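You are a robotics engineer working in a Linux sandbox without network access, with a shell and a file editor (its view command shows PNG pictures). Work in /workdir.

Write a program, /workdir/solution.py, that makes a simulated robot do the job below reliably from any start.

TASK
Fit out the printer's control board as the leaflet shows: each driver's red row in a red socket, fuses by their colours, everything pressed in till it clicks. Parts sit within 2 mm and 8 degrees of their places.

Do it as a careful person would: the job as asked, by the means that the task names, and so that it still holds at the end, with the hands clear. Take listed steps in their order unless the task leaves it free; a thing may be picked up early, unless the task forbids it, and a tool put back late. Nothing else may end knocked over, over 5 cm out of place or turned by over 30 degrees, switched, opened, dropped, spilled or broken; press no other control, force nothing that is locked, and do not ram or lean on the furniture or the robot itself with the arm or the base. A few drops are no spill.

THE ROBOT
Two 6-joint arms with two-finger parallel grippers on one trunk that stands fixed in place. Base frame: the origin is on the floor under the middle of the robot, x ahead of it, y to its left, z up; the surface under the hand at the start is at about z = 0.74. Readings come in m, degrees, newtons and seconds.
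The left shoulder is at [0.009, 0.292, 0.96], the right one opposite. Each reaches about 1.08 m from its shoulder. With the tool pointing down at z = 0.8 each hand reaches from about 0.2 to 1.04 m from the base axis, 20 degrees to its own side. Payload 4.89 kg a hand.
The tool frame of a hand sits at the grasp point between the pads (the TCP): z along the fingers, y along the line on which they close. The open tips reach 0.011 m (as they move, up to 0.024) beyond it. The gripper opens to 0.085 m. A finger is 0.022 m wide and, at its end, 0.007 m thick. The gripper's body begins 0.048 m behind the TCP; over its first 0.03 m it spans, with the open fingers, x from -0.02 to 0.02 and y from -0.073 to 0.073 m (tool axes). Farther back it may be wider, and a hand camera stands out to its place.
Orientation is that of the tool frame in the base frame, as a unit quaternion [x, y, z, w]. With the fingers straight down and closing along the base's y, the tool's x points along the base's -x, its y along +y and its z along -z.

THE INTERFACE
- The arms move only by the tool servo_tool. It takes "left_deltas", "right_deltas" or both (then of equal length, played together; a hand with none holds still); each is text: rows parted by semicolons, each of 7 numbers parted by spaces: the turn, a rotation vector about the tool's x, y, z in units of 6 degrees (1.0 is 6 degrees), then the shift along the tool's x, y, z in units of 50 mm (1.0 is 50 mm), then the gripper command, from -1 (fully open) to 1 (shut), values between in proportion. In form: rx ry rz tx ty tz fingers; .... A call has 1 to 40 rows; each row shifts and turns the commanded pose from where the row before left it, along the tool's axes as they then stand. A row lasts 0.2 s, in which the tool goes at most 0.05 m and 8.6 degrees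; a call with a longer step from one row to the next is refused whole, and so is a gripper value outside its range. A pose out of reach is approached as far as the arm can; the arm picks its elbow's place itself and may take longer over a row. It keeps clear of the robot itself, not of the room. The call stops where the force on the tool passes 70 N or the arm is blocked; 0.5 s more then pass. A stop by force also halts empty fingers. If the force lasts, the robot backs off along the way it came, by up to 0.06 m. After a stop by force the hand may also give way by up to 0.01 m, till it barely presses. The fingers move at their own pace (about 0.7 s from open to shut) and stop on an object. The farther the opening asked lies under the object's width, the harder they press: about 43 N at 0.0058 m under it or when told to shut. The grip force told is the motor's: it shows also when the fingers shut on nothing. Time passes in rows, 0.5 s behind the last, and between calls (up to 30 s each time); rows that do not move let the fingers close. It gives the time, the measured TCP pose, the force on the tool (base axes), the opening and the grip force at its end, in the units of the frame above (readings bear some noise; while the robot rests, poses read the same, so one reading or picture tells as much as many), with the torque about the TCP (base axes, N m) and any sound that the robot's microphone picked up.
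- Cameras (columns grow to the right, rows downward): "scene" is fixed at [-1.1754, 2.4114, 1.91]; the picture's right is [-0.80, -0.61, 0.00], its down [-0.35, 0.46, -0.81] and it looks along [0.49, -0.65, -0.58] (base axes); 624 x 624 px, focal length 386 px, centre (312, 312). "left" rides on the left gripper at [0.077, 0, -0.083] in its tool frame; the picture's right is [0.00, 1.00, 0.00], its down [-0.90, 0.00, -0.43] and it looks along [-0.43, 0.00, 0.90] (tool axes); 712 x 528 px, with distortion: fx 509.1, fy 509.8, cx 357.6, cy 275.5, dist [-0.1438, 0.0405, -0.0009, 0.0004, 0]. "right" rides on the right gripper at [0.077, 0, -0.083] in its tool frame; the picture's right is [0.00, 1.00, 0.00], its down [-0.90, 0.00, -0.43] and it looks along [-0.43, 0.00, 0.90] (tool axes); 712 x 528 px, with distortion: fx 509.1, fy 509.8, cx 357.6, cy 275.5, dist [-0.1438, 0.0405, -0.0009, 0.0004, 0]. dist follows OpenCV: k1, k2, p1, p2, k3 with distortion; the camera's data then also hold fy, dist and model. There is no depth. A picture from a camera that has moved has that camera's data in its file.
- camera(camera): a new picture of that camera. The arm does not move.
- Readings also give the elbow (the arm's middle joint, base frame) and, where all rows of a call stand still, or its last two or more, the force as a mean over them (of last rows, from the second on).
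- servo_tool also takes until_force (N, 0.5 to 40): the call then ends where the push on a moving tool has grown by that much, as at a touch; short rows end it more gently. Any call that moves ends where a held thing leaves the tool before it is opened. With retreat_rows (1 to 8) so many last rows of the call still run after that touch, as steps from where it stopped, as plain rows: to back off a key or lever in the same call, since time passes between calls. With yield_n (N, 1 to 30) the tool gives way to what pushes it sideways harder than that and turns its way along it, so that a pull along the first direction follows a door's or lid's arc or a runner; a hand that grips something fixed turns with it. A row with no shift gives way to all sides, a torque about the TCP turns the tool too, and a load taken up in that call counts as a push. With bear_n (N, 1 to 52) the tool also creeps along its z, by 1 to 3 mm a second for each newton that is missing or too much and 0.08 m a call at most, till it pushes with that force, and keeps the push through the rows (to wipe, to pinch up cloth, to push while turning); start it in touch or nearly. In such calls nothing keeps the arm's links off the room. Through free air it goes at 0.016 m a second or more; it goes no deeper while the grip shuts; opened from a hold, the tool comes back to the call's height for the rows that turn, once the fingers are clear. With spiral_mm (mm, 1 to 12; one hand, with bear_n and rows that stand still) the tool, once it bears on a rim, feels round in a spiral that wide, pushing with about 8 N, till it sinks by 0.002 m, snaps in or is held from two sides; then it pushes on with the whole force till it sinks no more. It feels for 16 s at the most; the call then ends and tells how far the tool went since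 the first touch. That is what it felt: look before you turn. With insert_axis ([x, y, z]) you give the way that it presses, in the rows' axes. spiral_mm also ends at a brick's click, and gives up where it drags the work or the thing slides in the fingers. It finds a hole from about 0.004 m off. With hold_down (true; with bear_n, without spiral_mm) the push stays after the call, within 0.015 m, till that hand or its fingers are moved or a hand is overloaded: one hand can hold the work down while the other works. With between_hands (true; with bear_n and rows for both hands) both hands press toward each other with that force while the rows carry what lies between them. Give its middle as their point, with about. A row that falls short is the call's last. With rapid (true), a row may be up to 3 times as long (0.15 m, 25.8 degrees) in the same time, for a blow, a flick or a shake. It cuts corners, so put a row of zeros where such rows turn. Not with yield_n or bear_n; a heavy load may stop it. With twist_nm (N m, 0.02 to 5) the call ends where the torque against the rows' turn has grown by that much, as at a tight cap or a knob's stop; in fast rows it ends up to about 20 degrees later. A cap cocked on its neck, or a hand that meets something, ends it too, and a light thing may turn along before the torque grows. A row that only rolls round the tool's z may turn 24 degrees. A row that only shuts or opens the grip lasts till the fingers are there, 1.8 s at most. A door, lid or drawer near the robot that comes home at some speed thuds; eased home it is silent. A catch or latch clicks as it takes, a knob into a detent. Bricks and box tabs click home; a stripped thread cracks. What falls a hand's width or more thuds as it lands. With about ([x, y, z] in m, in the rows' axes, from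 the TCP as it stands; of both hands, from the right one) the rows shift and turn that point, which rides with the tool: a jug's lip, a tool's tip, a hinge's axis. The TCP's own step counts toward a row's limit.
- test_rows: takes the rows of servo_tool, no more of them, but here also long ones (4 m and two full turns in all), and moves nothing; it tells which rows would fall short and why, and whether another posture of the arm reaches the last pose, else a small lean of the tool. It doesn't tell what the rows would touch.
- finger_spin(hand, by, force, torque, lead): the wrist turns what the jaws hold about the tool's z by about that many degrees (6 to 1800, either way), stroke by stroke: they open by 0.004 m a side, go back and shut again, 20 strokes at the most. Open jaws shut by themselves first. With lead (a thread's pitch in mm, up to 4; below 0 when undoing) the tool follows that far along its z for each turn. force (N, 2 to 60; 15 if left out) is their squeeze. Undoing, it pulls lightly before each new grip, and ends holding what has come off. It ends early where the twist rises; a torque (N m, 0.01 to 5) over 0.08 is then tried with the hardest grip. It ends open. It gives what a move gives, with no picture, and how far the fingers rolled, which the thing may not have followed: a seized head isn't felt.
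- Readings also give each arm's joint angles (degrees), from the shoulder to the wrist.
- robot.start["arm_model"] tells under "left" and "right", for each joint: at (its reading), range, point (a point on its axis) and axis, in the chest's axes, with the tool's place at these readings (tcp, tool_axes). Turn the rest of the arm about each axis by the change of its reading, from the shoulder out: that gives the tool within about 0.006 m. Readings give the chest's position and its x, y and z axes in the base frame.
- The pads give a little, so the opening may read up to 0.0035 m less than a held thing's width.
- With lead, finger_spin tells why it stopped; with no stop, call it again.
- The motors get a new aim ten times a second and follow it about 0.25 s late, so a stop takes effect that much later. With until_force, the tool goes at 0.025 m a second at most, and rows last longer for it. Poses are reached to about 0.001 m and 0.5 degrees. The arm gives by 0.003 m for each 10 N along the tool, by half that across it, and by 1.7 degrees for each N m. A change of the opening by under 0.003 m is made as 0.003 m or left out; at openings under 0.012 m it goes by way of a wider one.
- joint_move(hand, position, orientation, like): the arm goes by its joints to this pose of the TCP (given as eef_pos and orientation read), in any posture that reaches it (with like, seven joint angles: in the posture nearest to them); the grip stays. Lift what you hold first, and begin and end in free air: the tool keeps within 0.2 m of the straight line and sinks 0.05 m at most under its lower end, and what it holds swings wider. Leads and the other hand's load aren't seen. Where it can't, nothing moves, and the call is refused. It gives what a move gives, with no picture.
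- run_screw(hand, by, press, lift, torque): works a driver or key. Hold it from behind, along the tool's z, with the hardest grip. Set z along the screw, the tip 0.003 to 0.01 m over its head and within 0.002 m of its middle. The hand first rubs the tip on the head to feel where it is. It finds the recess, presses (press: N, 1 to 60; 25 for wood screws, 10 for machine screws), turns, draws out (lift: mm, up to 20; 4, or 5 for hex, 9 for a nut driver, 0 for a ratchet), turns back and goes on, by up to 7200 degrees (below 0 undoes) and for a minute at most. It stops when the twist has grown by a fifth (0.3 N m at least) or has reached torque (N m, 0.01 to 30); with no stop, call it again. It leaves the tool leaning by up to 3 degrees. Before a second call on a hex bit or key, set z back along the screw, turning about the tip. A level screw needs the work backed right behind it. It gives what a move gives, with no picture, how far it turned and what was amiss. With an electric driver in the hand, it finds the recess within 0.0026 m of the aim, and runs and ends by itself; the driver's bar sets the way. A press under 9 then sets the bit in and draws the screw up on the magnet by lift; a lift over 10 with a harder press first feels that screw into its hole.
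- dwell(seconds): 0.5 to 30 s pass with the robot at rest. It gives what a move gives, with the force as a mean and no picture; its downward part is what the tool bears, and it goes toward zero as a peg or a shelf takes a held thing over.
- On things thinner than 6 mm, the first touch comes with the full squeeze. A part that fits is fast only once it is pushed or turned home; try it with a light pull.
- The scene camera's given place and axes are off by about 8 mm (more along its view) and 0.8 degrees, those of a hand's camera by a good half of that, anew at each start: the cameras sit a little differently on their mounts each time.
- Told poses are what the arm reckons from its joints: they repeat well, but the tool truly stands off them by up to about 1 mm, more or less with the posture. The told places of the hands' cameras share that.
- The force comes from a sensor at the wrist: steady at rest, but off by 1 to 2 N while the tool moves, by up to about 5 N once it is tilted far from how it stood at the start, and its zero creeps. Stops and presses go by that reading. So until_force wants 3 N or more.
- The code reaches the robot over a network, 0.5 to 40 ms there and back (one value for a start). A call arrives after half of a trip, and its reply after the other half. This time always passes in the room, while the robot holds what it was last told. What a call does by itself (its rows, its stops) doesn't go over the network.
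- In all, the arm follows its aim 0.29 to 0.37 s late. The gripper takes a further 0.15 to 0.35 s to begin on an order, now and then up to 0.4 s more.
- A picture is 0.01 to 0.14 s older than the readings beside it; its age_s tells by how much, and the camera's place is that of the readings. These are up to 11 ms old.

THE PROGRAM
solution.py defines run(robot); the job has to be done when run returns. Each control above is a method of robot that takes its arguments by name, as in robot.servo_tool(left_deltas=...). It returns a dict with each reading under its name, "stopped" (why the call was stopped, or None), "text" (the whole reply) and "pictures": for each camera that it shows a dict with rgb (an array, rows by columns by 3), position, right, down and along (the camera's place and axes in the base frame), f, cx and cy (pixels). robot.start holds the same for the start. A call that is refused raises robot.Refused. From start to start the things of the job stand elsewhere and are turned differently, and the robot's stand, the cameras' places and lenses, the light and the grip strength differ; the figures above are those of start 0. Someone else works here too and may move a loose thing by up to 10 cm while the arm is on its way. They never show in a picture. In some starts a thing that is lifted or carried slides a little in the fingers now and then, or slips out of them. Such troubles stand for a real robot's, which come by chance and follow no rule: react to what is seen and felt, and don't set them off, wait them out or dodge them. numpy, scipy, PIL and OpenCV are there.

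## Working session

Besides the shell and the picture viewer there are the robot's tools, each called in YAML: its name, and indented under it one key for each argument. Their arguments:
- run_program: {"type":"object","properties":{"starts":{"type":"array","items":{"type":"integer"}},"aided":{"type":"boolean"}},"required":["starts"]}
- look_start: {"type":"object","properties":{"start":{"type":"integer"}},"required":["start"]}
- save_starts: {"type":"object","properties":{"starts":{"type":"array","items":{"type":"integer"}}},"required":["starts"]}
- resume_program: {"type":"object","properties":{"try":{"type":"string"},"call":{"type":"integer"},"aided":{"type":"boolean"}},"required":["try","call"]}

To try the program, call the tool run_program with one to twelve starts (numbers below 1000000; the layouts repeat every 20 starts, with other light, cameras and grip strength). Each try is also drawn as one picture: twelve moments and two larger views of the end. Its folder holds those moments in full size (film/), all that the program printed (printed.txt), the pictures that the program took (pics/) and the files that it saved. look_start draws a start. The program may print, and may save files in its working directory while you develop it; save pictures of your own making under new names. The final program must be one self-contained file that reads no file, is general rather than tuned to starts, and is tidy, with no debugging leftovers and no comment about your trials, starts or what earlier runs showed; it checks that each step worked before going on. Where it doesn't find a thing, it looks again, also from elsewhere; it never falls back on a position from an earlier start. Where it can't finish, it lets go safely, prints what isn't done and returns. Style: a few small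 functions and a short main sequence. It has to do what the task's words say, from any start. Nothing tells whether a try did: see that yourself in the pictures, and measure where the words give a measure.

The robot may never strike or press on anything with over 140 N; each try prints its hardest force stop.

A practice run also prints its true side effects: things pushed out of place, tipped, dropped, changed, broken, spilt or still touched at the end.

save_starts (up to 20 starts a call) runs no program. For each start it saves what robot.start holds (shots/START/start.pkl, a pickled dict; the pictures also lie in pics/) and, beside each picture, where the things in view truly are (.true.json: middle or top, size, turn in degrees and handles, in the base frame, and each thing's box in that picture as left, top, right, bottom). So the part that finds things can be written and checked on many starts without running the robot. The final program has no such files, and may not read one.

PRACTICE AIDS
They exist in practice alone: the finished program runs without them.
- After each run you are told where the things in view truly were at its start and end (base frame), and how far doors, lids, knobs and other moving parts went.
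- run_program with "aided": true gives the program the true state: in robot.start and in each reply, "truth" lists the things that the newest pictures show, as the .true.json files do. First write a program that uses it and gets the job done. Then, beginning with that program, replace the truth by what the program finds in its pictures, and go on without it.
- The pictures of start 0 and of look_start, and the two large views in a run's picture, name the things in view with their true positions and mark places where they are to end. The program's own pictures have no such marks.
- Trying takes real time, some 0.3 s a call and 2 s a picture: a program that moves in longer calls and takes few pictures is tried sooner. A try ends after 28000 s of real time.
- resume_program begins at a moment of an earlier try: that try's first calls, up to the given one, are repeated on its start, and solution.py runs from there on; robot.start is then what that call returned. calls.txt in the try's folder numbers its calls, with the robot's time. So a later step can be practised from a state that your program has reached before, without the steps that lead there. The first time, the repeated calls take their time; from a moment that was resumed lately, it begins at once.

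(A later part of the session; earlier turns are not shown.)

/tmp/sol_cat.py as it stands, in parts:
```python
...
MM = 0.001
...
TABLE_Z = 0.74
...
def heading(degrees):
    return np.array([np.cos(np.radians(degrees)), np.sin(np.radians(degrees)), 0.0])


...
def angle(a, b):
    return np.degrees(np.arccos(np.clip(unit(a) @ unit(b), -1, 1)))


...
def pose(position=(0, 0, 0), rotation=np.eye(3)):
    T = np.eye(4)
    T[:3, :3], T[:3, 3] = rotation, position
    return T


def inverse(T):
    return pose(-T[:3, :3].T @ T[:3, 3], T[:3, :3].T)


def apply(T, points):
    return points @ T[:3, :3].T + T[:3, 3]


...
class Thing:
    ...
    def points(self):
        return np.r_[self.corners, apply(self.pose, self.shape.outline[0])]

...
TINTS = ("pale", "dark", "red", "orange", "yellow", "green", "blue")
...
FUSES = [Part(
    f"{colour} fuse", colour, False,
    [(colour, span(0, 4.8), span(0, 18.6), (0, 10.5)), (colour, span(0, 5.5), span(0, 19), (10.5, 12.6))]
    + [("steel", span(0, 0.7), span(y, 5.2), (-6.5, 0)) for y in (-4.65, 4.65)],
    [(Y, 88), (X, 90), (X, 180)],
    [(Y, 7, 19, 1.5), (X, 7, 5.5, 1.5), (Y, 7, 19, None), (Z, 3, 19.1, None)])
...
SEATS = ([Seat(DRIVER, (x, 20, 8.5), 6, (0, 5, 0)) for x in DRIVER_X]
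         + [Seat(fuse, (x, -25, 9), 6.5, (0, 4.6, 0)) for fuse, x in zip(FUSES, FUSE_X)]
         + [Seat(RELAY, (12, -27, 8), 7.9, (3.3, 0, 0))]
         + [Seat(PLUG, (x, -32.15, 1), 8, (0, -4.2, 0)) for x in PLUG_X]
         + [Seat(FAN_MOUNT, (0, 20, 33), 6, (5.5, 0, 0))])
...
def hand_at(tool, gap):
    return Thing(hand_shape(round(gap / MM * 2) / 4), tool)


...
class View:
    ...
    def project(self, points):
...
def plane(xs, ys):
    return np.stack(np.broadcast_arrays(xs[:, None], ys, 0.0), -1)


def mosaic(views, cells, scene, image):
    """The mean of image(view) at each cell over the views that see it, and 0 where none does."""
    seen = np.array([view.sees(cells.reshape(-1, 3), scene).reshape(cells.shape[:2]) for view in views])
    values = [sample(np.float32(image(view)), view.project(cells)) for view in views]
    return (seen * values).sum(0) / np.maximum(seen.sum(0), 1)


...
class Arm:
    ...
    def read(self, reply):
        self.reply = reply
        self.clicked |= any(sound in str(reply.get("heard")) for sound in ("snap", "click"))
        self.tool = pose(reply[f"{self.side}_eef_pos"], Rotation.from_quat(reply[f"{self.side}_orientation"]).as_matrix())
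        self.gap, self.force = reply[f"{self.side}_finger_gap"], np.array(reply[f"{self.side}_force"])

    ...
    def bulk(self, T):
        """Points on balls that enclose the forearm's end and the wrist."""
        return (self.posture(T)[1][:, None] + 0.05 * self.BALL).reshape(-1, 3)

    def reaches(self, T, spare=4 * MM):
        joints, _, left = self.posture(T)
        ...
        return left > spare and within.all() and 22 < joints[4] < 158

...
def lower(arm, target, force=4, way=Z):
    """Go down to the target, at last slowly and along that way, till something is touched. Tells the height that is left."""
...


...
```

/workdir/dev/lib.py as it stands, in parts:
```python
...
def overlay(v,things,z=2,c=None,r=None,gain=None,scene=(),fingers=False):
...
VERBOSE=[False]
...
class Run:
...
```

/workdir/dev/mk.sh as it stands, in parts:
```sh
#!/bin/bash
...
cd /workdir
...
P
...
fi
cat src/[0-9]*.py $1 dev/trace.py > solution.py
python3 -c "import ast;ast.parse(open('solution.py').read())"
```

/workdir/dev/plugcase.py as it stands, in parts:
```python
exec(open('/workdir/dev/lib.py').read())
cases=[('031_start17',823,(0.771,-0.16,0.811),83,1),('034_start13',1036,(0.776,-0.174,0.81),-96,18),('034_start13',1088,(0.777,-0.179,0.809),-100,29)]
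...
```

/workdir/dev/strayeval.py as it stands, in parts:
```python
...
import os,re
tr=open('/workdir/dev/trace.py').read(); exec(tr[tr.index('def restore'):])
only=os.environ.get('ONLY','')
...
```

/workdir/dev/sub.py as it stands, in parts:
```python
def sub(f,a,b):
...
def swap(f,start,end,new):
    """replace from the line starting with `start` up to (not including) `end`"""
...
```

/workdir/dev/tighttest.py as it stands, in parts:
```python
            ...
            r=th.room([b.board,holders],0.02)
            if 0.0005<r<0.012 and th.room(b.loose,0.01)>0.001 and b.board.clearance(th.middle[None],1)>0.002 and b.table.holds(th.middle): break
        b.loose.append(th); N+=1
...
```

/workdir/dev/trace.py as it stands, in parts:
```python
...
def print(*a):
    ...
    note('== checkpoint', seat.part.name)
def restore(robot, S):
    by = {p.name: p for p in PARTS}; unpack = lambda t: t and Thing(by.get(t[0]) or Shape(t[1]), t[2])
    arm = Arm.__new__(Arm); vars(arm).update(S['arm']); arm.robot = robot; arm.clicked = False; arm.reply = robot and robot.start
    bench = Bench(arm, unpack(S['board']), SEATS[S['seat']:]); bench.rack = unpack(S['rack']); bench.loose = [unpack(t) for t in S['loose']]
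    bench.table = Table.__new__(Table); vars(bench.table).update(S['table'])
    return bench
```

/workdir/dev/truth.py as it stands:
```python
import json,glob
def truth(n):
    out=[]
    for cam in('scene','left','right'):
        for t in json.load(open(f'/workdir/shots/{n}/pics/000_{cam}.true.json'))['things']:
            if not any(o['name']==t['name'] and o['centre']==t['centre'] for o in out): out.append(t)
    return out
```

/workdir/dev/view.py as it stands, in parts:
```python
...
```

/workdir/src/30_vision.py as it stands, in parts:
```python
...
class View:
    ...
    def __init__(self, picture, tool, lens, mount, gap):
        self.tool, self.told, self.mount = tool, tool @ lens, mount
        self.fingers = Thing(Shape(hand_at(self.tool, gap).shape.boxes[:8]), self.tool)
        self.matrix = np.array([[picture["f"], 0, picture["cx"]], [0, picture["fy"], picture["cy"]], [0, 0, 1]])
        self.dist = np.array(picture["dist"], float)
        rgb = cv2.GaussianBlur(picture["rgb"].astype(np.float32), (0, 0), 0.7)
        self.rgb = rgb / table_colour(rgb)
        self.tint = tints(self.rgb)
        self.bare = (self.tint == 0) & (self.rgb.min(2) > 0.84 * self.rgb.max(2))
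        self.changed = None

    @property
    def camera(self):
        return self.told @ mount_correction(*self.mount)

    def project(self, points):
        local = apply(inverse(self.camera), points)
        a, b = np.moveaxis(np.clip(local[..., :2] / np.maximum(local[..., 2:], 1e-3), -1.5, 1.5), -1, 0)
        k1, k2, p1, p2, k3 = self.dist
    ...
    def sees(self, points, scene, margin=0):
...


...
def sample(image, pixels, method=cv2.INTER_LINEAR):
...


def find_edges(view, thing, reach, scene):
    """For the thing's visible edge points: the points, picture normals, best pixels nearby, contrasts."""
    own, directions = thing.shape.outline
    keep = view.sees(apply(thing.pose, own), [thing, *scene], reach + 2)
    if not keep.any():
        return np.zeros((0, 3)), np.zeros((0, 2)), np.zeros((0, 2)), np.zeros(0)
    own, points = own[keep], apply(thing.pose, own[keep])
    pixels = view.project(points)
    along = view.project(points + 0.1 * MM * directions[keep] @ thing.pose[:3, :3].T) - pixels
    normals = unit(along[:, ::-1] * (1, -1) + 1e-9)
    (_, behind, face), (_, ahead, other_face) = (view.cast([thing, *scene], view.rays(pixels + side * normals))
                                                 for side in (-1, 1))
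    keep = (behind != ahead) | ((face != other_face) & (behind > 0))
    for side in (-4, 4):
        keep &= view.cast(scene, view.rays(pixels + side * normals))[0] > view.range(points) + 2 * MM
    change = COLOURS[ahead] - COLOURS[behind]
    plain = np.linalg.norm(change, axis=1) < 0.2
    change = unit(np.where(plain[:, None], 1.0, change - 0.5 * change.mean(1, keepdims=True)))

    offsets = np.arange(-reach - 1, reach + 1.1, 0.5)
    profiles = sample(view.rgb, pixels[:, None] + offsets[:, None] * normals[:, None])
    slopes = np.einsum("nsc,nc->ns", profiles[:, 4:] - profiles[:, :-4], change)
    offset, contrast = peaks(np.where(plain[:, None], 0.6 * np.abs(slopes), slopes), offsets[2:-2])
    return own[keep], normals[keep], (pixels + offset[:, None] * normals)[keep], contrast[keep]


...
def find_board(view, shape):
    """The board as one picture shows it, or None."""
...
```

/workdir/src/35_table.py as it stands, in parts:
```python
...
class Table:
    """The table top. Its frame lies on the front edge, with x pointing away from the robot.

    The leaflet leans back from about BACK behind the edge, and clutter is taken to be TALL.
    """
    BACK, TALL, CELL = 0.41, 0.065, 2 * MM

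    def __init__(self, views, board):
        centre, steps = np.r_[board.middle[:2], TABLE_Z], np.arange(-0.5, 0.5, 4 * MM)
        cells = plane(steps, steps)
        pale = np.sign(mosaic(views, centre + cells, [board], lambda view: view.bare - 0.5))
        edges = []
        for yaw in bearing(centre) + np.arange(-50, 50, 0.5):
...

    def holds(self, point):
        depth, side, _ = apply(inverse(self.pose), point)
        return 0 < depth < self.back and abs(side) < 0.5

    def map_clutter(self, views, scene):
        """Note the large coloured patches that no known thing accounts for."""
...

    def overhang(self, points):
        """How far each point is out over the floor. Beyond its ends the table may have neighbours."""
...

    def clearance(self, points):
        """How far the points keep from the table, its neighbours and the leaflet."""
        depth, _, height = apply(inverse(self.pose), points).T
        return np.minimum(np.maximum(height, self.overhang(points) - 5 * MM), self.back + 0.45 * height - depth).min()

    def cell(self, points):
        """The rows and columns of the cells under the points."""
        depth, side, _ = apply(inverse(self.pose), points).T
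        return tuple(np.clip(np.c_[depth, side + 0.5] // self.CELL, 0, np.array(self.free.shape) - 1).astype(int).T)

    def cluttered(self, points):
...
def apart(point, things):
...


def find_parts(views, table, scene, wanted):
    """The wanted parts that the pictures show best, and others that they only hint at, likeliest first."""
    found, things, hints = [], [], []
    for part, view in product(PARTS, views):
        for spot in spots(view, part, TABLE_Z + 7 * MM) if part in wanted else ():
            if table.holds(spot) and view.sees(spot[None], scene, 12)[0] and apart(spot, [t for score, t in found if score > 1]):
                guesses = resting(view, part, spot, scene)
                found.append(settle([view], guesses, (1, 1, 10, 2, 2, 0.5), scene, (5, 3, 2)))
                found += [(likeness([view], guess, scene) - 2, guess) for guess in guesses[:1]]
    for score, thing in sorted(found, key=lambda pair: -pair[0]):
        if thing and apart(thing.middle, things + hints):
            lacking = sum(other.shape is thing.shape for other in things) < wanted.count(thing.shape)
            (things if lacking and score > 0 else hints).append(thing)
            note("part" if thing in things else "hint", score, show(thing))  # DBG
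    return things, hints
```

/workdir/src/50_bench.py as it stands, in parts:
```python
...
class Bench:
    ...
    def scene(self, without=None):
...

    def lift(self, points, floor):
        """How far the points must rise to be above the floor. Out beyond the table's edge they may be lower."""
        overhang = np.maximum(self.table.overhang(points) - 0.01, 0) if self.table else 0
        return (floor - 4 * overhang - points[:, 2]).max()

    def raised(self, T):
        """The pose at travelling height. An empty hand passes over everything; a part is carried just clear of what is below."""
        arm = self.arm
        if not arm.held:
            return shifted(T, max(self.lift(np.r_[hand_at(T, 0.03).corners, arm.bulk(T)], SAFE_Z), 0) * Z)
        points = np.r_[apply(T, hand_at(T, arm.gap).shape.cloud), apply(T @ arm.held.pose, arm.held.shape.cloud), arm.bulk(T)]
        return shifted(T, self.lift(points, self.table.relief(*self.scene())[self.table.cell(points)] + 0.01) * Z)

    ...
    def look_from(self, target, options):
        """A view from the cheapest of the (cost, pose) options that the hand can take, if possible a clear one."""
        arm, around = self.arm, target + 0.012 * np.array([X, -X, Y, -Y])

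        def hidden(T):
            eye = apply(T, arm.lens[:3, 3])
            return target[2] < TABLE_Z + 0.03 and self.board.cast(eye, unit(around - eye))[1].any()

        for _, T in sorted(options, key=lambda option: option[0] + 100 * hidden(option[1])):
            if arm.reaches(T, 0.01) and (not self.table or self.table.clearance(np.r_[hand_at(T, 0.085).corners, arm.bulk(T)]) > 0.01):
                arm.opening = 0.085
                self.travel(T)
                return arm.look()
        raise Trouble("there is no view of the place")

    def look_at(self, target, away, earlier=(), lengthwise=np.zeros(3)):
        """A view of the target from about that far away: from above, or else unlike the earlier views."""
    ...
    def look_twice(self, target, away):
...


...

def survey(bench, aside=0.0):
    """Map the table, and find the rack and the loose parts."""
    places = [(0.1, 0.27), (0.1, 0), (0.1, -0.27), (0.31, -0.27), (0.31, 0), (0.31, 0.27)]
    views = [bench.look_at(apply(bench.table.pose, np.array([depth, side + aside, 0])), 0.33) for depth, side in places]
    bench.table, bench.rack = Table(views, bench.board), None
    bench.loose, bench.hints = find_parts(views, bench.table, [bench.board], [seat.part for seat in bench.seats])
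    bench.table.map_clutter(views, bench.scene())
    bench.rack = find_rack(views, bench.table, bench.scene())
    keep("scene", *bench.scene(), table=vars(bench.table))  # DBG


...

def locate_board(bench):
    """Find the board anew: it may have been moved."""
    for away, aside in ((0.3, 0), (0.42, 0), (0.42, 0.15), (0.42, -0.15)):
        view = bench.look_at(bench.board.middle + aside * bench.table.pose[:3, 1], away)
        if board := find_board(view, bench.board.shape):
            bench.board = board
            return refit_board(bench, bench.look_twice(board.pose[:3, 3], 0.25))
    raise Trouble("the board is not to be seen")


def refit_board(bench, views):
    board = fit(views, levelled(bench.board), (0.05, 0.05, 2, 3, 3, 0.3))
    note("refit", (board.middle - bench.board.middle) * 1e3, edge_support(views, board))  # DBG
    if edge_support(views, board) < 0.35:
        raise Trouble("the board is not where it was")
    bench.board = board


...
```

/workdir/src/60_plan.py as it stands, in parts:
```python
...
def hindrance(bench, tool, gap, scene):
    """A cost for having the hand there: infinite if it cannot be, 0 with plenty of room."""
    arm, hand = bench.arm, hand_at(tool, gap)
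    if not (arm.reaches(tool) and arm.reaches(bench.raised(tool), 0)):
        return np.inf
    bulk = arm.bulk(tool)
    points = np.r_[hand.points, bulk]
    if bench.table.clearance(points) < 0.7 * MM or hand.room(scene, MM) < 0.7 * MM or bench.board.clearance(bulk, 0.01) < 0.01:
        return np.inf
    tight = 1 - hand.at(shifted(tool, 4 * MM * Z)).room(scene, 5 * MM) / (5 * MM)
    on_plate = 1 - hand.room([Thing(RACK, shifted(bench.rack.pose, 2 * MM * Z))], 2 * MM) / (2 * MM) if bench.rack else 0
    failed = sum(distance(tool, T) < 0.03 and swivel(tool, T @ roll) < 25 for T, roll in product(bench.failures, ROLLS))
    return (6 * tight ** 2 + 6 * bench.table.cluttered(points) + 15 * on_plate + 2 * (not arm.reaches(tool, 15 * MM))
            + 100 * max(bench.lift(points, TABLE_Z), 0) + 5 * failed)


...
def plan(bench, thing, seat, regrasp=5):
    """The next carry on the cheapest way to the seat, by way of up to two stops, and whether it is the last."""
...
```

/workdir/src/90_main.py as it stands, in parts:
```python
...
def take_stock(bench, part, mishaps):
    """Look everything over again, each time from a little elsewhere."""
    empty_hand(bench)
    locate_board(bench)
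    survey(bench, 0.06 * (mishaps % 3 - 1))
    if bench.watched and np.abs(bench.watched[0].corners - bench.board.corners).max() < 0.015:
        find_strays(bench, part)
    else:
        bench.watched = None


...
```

```bash
cd /workdir; cat > /tmp/e.py <<'E'
exec(open('dev/sub.py').read())
sub('35_table.py','''    The leaflet leans back from about BACK behind the edge, and clutter is taken to be TALL.
''','''    The leaflet leans back from about BACK behind the edge, anywhere along it, and clutter is taken to be TALL.
''')
sub('35_table.py','''    def holds(self, point):
        depth, side, _ = apply(inverse(self.pose), point)
        return 0 < depth < self.back and abs(side) < 0.5
''','''    def holds(self, point, deeper):
        depth, side, _ = apply(inverse(self.pose), point)
        return 0 < depth < self.back + deeper and abs(side) < 0.5
''')
swap('35_table.py','    def clearance(self, points):','    def cell(','''    def clearance(self, points):
        """How far the points keep from the table and its neighbours."""
        return np.maximum(points[:, 2] - TABLE_Z, self.overhang(points) - 5 * MM).min()

    def under_leaflet(self, points):
        """How far each point is below where the leaflet's face may be."""
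        depth, _, height = apply(inverse(self.pose), points).T
        return (depth - self.back) / 0.45 - height

''')
sub('35_table.py','def find_parts(views, table, scene, wanted):','def find_parts(views, table, scene, wanted, deeper):')
sub('35_table.py','''            if table.holds(spot) and view.sees(spot[None], scene, 12)[0] and apart(spot, [t for score, t in found if score > 1]):
''','''            new = apart(spot, [thing for score, thing in found if score > 1])
            if new and table.holds(spot, deeper) and view.sees(spot[None], scene, 12)[0]:
''')
swap('50_bench.py','    def lift(self','    def raised','''    def lift(self, points, floor):
        """How far the points must rise to be above the floor and the leaflet. Out beyond the table's edge they may be lower."""
        if not self.table:
            return floor - points[:, 2].min()
        floor = floor - 4 * np.maximum(self.table.overhang(points) - 0.01, 0)
        return np.maximum(floor - points[:, 2], self.table.under_leaflet(points) + 0.01).max()

''')
sub('50_bench.py','''            if arm.reaches(T, 0.01) and (not self.table or self.table.clearance(np.r_[hand_at(T, 0.085).corners, arm.bulk(T)]) > 0.01):
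''','''            if arm.reaches(T, 0.01) and self.lift(np.r_[hand_at(T, 0.085).corners, arm.bulk(T)], TABLE_Z) < -0.01:
''')
swap('50_bench.py','def survey(','    bench.table, bench.rack = Table','''def survey(bench, aside=0.0, deeper=0.0):
    """Map the table, and find the rack and the loose parts."""
    places = [(0.1, side) for side in (0.27, 0, -0.27)] + [(0.31 + deeper / 2, side) for side in (-0.27, 0, 0.27)]
    views = [bench.look_at(apply(bench.table.pose, np.array([depth, side + aside, 0])), 0.33) for depth, side in places]
''')
sub('50_bench.py','[seat.part for seat in bench.seats])','[seat.part for seat in bench.seats], deeper)')
sub('60_plan.py','''    failed = sum(''','''    behind = np.mean(bench.table.under_leaflet(points) > 0)
    failed = sum(''')
sub('60_plan.py','''            + 100 * max(bench.lift(points, TABLE_Z), 0) + 5 * failed)''','''            + 100 * max(bench.lift(points, TABLE_Z), 0) + 30 * (behind > 0) + 60 * behind + 5 * failed)''')
sub('90_main.py','survey(bench, 0.06 * (mishaps % 3 - 1))','survey(bench, 0.06 * (mishaps % 3 - 1), 0.09 * (mishaps > 1))')
# the board under the fan mount
sub('30_vision.py','''        self.changed = None

''','''        self.changed = None

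    @cached_property
    def covered(self):
        """Where the fan mount's large orange plate shows."""
        plate = cv2.morphologyEx(np.uint8(self.tint == TINTS.index("orange")), cv2.MORPH_OPEN, np.ones((15, 15)))
        return cv2.dilate(plate, np.ones((9, 9)))

''')
sub('30_vision.py','''    for side in (-4, 4):
''','''    if not isinstance(thing.shape, Part):
        keep &= sample(view.covered, pixels[None])[0] == 0
    for side in (-4, 4):
''')
swap('50_bench.py','def locate_board','def refit_board','''def locate_board(bench):
    """Find the board anew: it may have been moved."""
    for away, aside in ((0.3, 0), (0.42, 0), (0.42, 0.15), (0.42, -0.15)):
        view = bench.look_at(bench.board.middle + aside * bench.table.pose[:3, 1], away)
        if board := find_board(view, bench.board.shape):
            bench.board = board
            break
    refit_board(bench, bench.look_twice(bench.board.pose[:3, 3], 0.25))


''')
E
python3 /tmp/e.py; grep -n "table.clearance\|\.holds(\|find_parts(" src/* dev/*.py | cut -c1-150
cat > /tmp/t.py <<'E'
exec(open('/workdir/dev/lib.py').read())
tr=open('/workdir/dev/trace.py').read(); exec(tr[tr.index('def restore'):])
VERBOSE[0]=True
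for name,a,b,cp in (('035_start13',1201,1214,None),('035_start15',1481,1497,None)):
    R=Run(name); B=restore(None,R.log['states'][max(k for k in R.log['states'] if k<a)]); ns=[n for n in R.ns if a<n<=b]
    for n in ns[:3]: print(n,find_board(R.view(n),B.board.shape) is not None)
refit_board(B,[R.view(n) for n in ns[-2:]]); refit_board(B,[R.view(n) for n in R.ns if 1515<n<=1524])
R=Run('035_start16'); B=restore(None,R.log['states'][570]); t=time.time()
views=[R.view(n) for n in R.ns if 542<n<=560]
B.table=Table(views,B.board)
B.loose,B.hints=find_parts(views,B.table,[B.board],[s.part for s in B.seats],0.09); print(time.time()-t)
B.table.map_clutter(views,B.scene())
th=[t for t in B.loose if t.shape is FUSES[0]][0]; c,last=plan(B,th,SEATS[5]); T=th.pose@c.grip
print(c.cost,c.width,angle(T[:3,2],-Z),T[:3,:].round(3),time.time()-t)
E
python3 /tmp/t.py 2>&1 | grep -v "^hint -" | cut -c1-170
```

```text
src/35_table.py:148:def find_parts(views, table, scene, wanted, deeper):
src/35_table.py:154:            if new and table.holds(spot, deeper) and view.sees(spot[None], scene, 12)[0]:
src/50_bench.py:141:    bench.loose, bench.hints = find_parts(views, bench.table, [bench.board], [seat.part for seat in bench.seats], deeper)
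src/60_plan.py:85:    if bench.table.clearance(points) < 0.7 * MM or hand.room(scene, MM) < 0.7 * MM or bench.board.clearance(bulk, 0.01) < 0.01:
dev/pathtest.py:28:                worst=min(worst,arm.held.at(p@arm.held.pose).room(b.scene(),0.02),hand_at(p,arm.gap).room(b.scene(),0.02),b.table.c
dev/recog.py:20:                if table.holds(spot) and view.sees(spot[None],[board],12)[0]:
dev/scenes.py:7:    T=Table(views,board); loose,hints=find_parts(views,T,[board],[s.part for s in SEATS]); T.map_clutter(views,[board]+loose); rack=fi
dev/tighttest.py:15:            if 0.0005<r<0.012 and th.room(b.loose,0.01)>0.001 and b.board.clearance(th.middle[None],1)>0.002 and b.table.holds(th.
board [1113.91 -216.21  771.27] 107.566 [   0.3  2590.96    0.3  2598.74]
1205 False
board [1166.04 -244.11  783.22] 127.633 [     0.13  -8632.18      0.14 -10092.26]
1208 False
board [ 837.05 -191.11  783.76] -96.483 [    0.62 12208.3      0.2   6581.71]
1211 True
board [ 832.98 -243.39  782.99] -111.455 [   0.54 5722.57    0.24 1264.6 ]
1485 True
board [ 833.14 -243.51  781.96] -111.472 [    0.61  2305.94     0.16 -3107.19]
1488 False
board [ 833.11 -244.    784.94] -111.429 [    0.65 14474.52     0.35  8977.45]
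1491 True
refit [ 0.12  0.12 -0.16] 0.497
refit [ 0.01 -0.08  0.03] 0.473
part 1.315 plug [ 646.51 -481.29  745.63] tilt 89.6 xz -0.00 yz 1.00 yaw -158.0 low -0.0
part 1.238 relay [ 930.   -411.8   747.75] tilt 91.1 xz -0.02 yz 1.00 yaw 80.9 low -0.5
part 1.198 blue fuse [ 768.87 -358.12  742.43] tilt 87.8 xz -1.00 yz -0.00 yaw -120.8 low -0.1
part 1.181 plug [ 856.68 -499.94  745.57] tilt 89.5 xz -0.00 yz 1.00 yaw 148.4 low -0.1
part 1.17 fan mount [ 646.46 -255.86  747.92] tilt 1.4 xz 0.00 yz -0.02 yaw -70.6 low -0.1
part 1.168 red fuse [1064.14 -527.66  742.41] tilt 88.2 xz -1.00 yz -0.01 yaw 160.5 low -0.2
part 1.153 yellow fuse [ 810.08 -492.04  742.28] tilt 87.7 xz -1.00 yz 0.01 yaw -128.3 low -0.3
hint 0.864 plug [1067.71 -145.5   750.99] tilt 179.7 xz -0.01 yz 0.00 yaw 87.0 low -0.1
hint 0.863 plug [1073.75 -179.89  750.29] tilt 90.0 xz 1.00 yz 0.01 yaw -76.2 low 0.0
hint 0.703 plug [1084.61 -387.08  745.7 ] tilt 89.9 xz -0.00 yz 1.00 yaw 97.4 low 0.1
hint 0.524 plug [1078.24 -357.12  745.6 ] tilt 90.2 xz -0.01 yz -1.00 yaw -74.2 low -0.2
25.577867031097412
99.44400210502693 0.019125186394031258 40.000000000000014 [[-0.74  0.26  0.62  1.05]
 [ 0.2   0.97 -0.17 -0.52]
 [-0.64  0.   -0.77  0.77]] 33.73434853553772
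```

```bash
cd /workdir; sed -i 's#^cat src/\[0-9\]\*.py \$1 dev/trace.py#cat src/[0-9]*.py $EXTRA $1 dev/trace.py#' dev/mk.sh; sed -i 's/b.table.holds(th.middle)/b.table.holds(th.middle,0)/' dev/tighttest.py; grep "checkpoint fan" runs/035_start1[35]/notes.txt; dev/mk.sh -r 035_start16 570 '[5]'
```

```text
runs/035_start13/notes.txt:[1167] == checkpoint fan mount
runs/035_start15/notes.txt:[1451] == checkpoint fan mount
```

resume_program:
  try: "035_start16"
  call: 570
  aided: true

```text
start 16: the program ran to its end; ended at 1966 s after 217 calls; force stops 0; side effects: none; picture: runs/036_start16/film.png
truly, at the start (base frame, m): control unit middle [0.829, -0.26, 0.786], turned -167.0 degrees; stepper driver middle [0.687, -0.096, 0.747], turned -36.0 degrees; stepper driver middle [0.823, -0.047, 0.747], turned 62.0 degrees; stepper driver middle [0.855, -0.103, 0.747], turned 9.0 degrees; stepper driver middle [0.758, -0.024, 0.747], turned -49.0 degrees; stepper driver middle [0.911, -0.153, 0.747], turned 28.0 degrees; red fuse middle [0.979, -0.516, 0.742], turned -29.0 degrees; blue fuse middle [0.769, -0.357, 0.742], turned 60.0 degrees; yellow fuse middle [0.81, -0.492, 0.742], turned 53.0 degrees; relay middle [0.93, -0.411, 0.748], turned 170.0 degrees; terminal plug middle [0.646, -0.482, 0.746], turned -68.0 degrees; terminal plug middle [0.856, -0.5, 0.746], turned -122.0 degrees; fan mount middle [0.646, -0.256, 0.747], turned 110.0 degrees; red tape gun middle [0.816, 0.109, 0.769], turned 10.0 degrees
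truly, at the end (base frame, m): control unit middle [0.829, -0.26, 0.786], turned -167.0 degrees; stepper driver middle [0.889, -0.267, 0.807], turned -167.0 degrees; stepper driver middle [0.834, -0.279, 0.807], turned -167.0 degrees; stepper driver middle [0.807, -0.286, 0.807], turned -167.0 degrees; stepper driver middle [0.861, -0.273, 0.807], turned -167.0 degrees; stepper driver middle [0.779, -0.292, 0.807], turned -167.0 degrees; red fuse middle [0.896, -0.219, 0.805], turned -167.0 degrees; blue fuse middle [0.769, -0.357, 0.742], turned 60.0 degrees; yellow fuse middle [0.81, -0.492, 0.742], turned 53.0 degrees; relay middle [0.93, -0.411, 0.748], turned 170.0 degrees; fan mount middle [0.646, -0.256, 0.747], turned 110.0 degrees; fuse rack middle [0.802, -0.42, 0.745], turned -90.0 degrees; control board leaflet middle [1.115, -0.278, 0.873], turned -87.0 degrees
truly, parts that move: shipping carton right bottom flap turns from 90 (shut) to 0 (open) degrees: -0 at the start, -0 to -0 on the way, -0 at the end; shipping carton right wall turns from 90 (shut) to 0 (open) degrees: 2 at the start, 2 to 2 on the way, 2 at the end; shipping carton back top flap turns from 90 (shut) to 0 (open) degrees: 0 at the start, 0 to 0 on the way, 0 at the end; shipping carton back bottom flap turns from 90 (shut) to 0 (open) degrees: 0 at the start, 0 to 0 on the way, 0 at the end; shipping carton back wall turns from 90 (shut) to 0 (open) degrees: 178 at the start, 178 to 178 on the way, 178 at the end; shipping carton right top flap turns from 90 (shut) to 0 (open) degrees: -0 at the start, -0 to -0 on the way, -0 at the end
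[9] red fuse: it is not to be seen
[52] red fuse: it is not to be seen
[100] red fuse: the fingers met something above it
[217] cpu 82.008
```

```bash
cd /workdir; grep -E "plan|lower|closed|load|inspect" runs/036_start16/notes.txt | head -14 | cut -c1-170; cat > /tmp/t.py <<'E'
exec(open('/workdir/dev/lib.py').read())
rows=[]
for name in ('035_start16','035_start13','031_start3','024_start14'):
    try: R=Run(name)
    except Exception as e: print(name,e); continue
    n,_,things,more=[x for x in R.log['notes'] if x[1]=='scene'][0]
    views=[R.view(m) for m in R.ns if m<=n][-6:]; board=R.things('scene',n)[0]; T=more['table']['pose']
    cells=apply(T,plane(np.arange(0.3,0.56,MM),np.arange(-0.45,0.45,MM)))
    def darkness(view):
        grey = view.rgb.mean(2)
        return np.minimum(1 - grey / cv2.morphologyEx(grey, cv2.MORPH_CLOSE, np.ones((9, 9))), 0.5)
    a=mosaic(views,cells,[board],lambda v:v.rgb.mean(2)); d=mosaic(views,cells,[board],darkness)
    rows.append(np.hstack([np.uint8(np.clip(a*170,0,255)),np.uint8(np.clip(d*800,0,255))])[::-1])
cv2.imwrite('v/a.png',np.vstack(rows))
E
python3 /tmp/t.py
```

```text
[52] inspect 0 None None
[98] inspect 1.141 red fuse [1063.96 -527.53  742.52] tilt 88.1 xz -1.00 yz 0.00 yaw 160.2 low 0.0 [-0.11  0.42  0.18]
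[98] plan 100.608 19.188 40.0 40.0 red fuse [663.69   8.35 743.52] tilt 88.1 xz -1.00 yz 0.00 yaw -110.3 low 1.0
[100] lower [ 0.47 -1.09 21.22] [-0.7 -0.3  2.7] stopped in row 32 (right hand): the force on the tool changed by as much as was 
[145] inspect 1.142 red fuse [1063.96 -527.22  742.52] tilt 88.0 xz -1.00 yz 0.00 yaw 159.9 low 0.0 [-0.54 -0.07  0.2 ]
[145] plan 104.134 19.206 40.0 40.0 red fuse [661.63  -0.71 743.52] tilt 88.0 xz -1.00 yz 0.00 yaw 160.0 low 1.0
[147] lower [-0.23 -0.42  1.82] [-0.7 -1.   5.7] None
[149] closed 19.1 19.206 [-1.5 -1.   7.2] [-0.33 -0.32 -1.48] 38.5
[150] load [ 0.3  0.2 -0.2]
[154] lower [ 0.34 -0.07  1.6 ] [-1.5 -0.3  3.8] stopped in row 15 (right hand): the force on the tool changed by as much as was 
[163] inspect 1.197 red fuse [661.32  -0.47 742.52] tilt 88.0 xz -1.00 yz 0.00 yaw 160.2 low 0.0 [-0.32  0.24 -1.  ]
[163] plan 17.698 19.0 0.082 0.0 red fuse [661.63  -0.71 742.5 ] tilt 88.0 xz -1.00 yz 0.00 yaw -179.9 low 0.0
[165] lower [-0.31 -0.04  2.53] [-1.1 -0.2  3.7] stopped in row 29 (right hand): the force on the tool changed by as much as was 
[167] closed 19.1 19.0 [-1.3  0.3  4. ] [-0.41 -0.05 -0.67] 43.6
```

View /workdir/v/a.png

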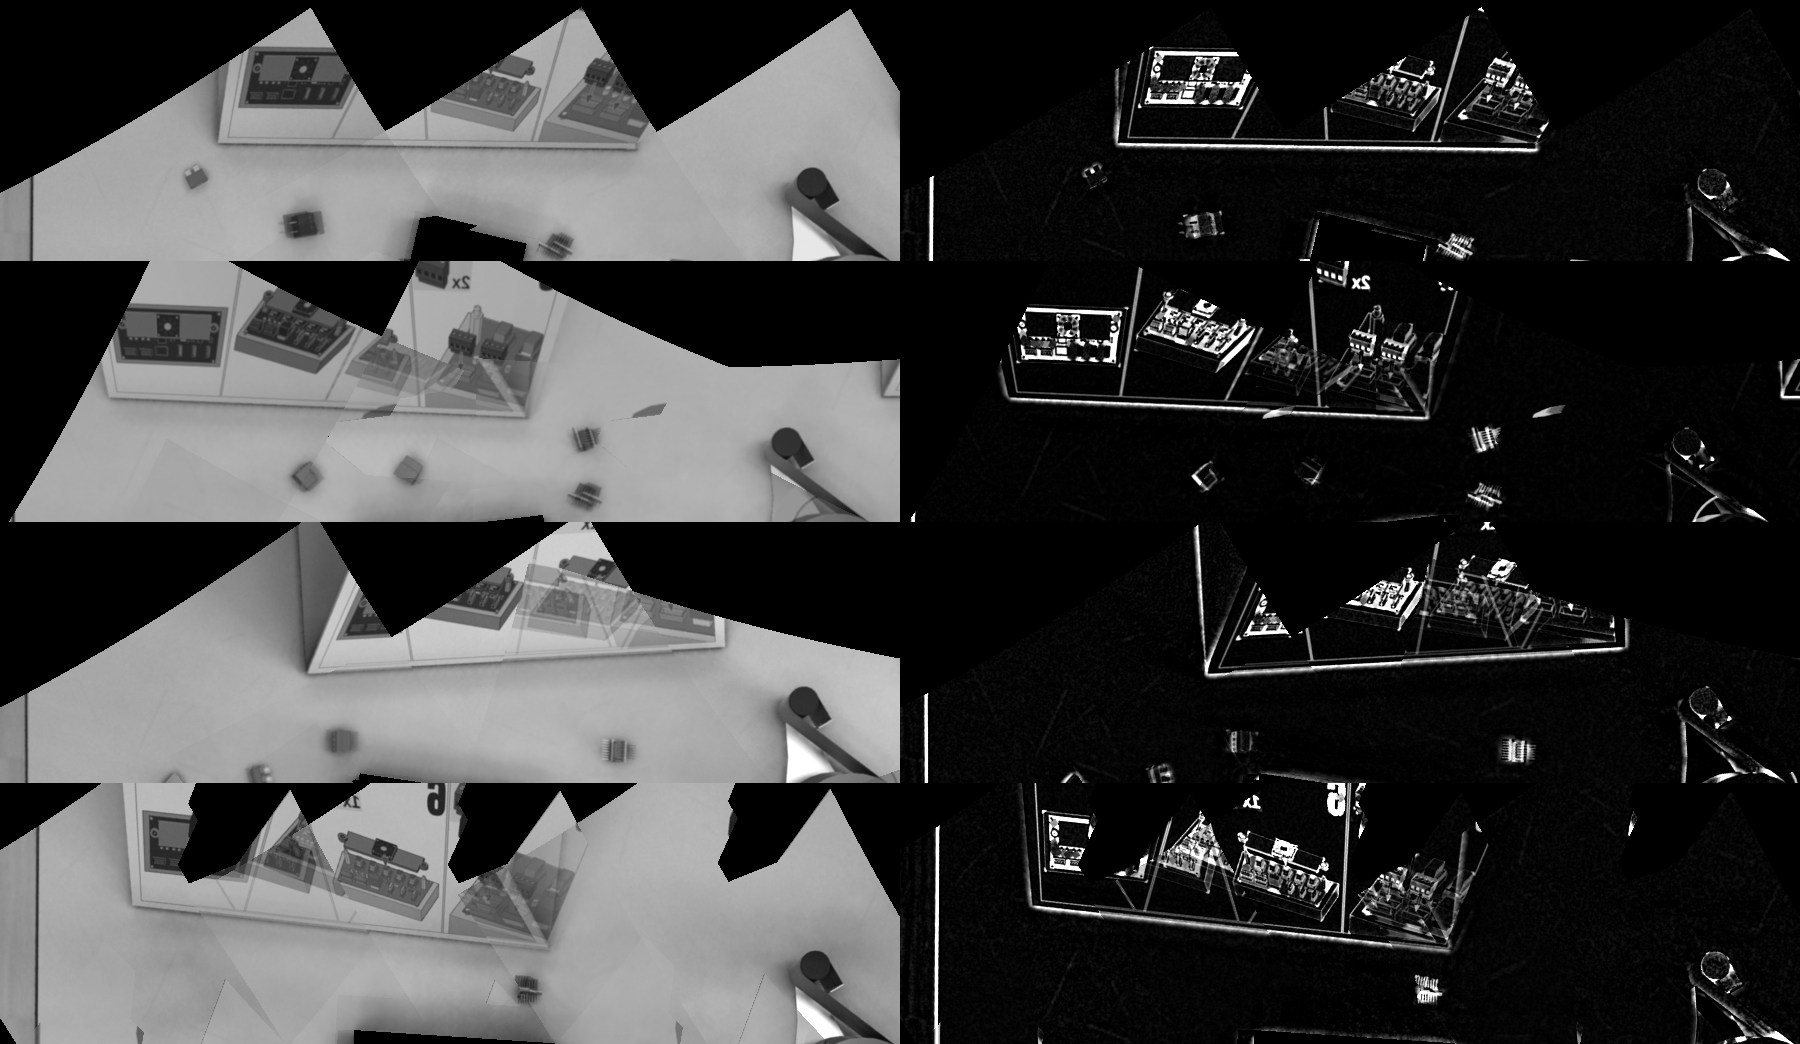

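```bash
cd /workdir; cat > /tmp/t.py <<'E'
exec(open('/workdir/dev/lib.py').read())
ims=[]
for name in ('035_start16','031_start3'):
    R=Run(name); x=[x for c in R.calls[:80] for x in c[2].get('truth',[]) if 'leaflet' in x['name']][0]
    c=np.r_[x['centre'][:2],TABLE_Z]; side=heading(x['yaw']); back=heading(x['yaw']+90); foot=c-0.0965*back
    n=[x for x in R.log['notes'] if x[1]=='scene'][0][0]
    ns=[m for m in R.ns if m<=n]
    for m in (ns[0],ns[-1],ns[-3]):
        v=R.view(m); im=overlay(v,[],0.85)
        for slope,col in ((0.36,(255,0,0)),(0.51,(0,255,0)),(0.73,(0,0,255))):
            for k in(-1,1):
                P=foot+k*0.21*side+np.linspace(0,0.265,14)[:,None]*(Z+slope*back)
                for u in v.project(P)*0.85: cv2.circle(im,tuple(np.int32(u)),1,col,-1)
        ims.append(im)
cv2.imwrite('v/a.png',np.vstack([np.hstack(ims[:3]),np.hstack(ims[3:])])[...,::-1])
E
python3 /tmp/t.py
```

```text
(no output)
```

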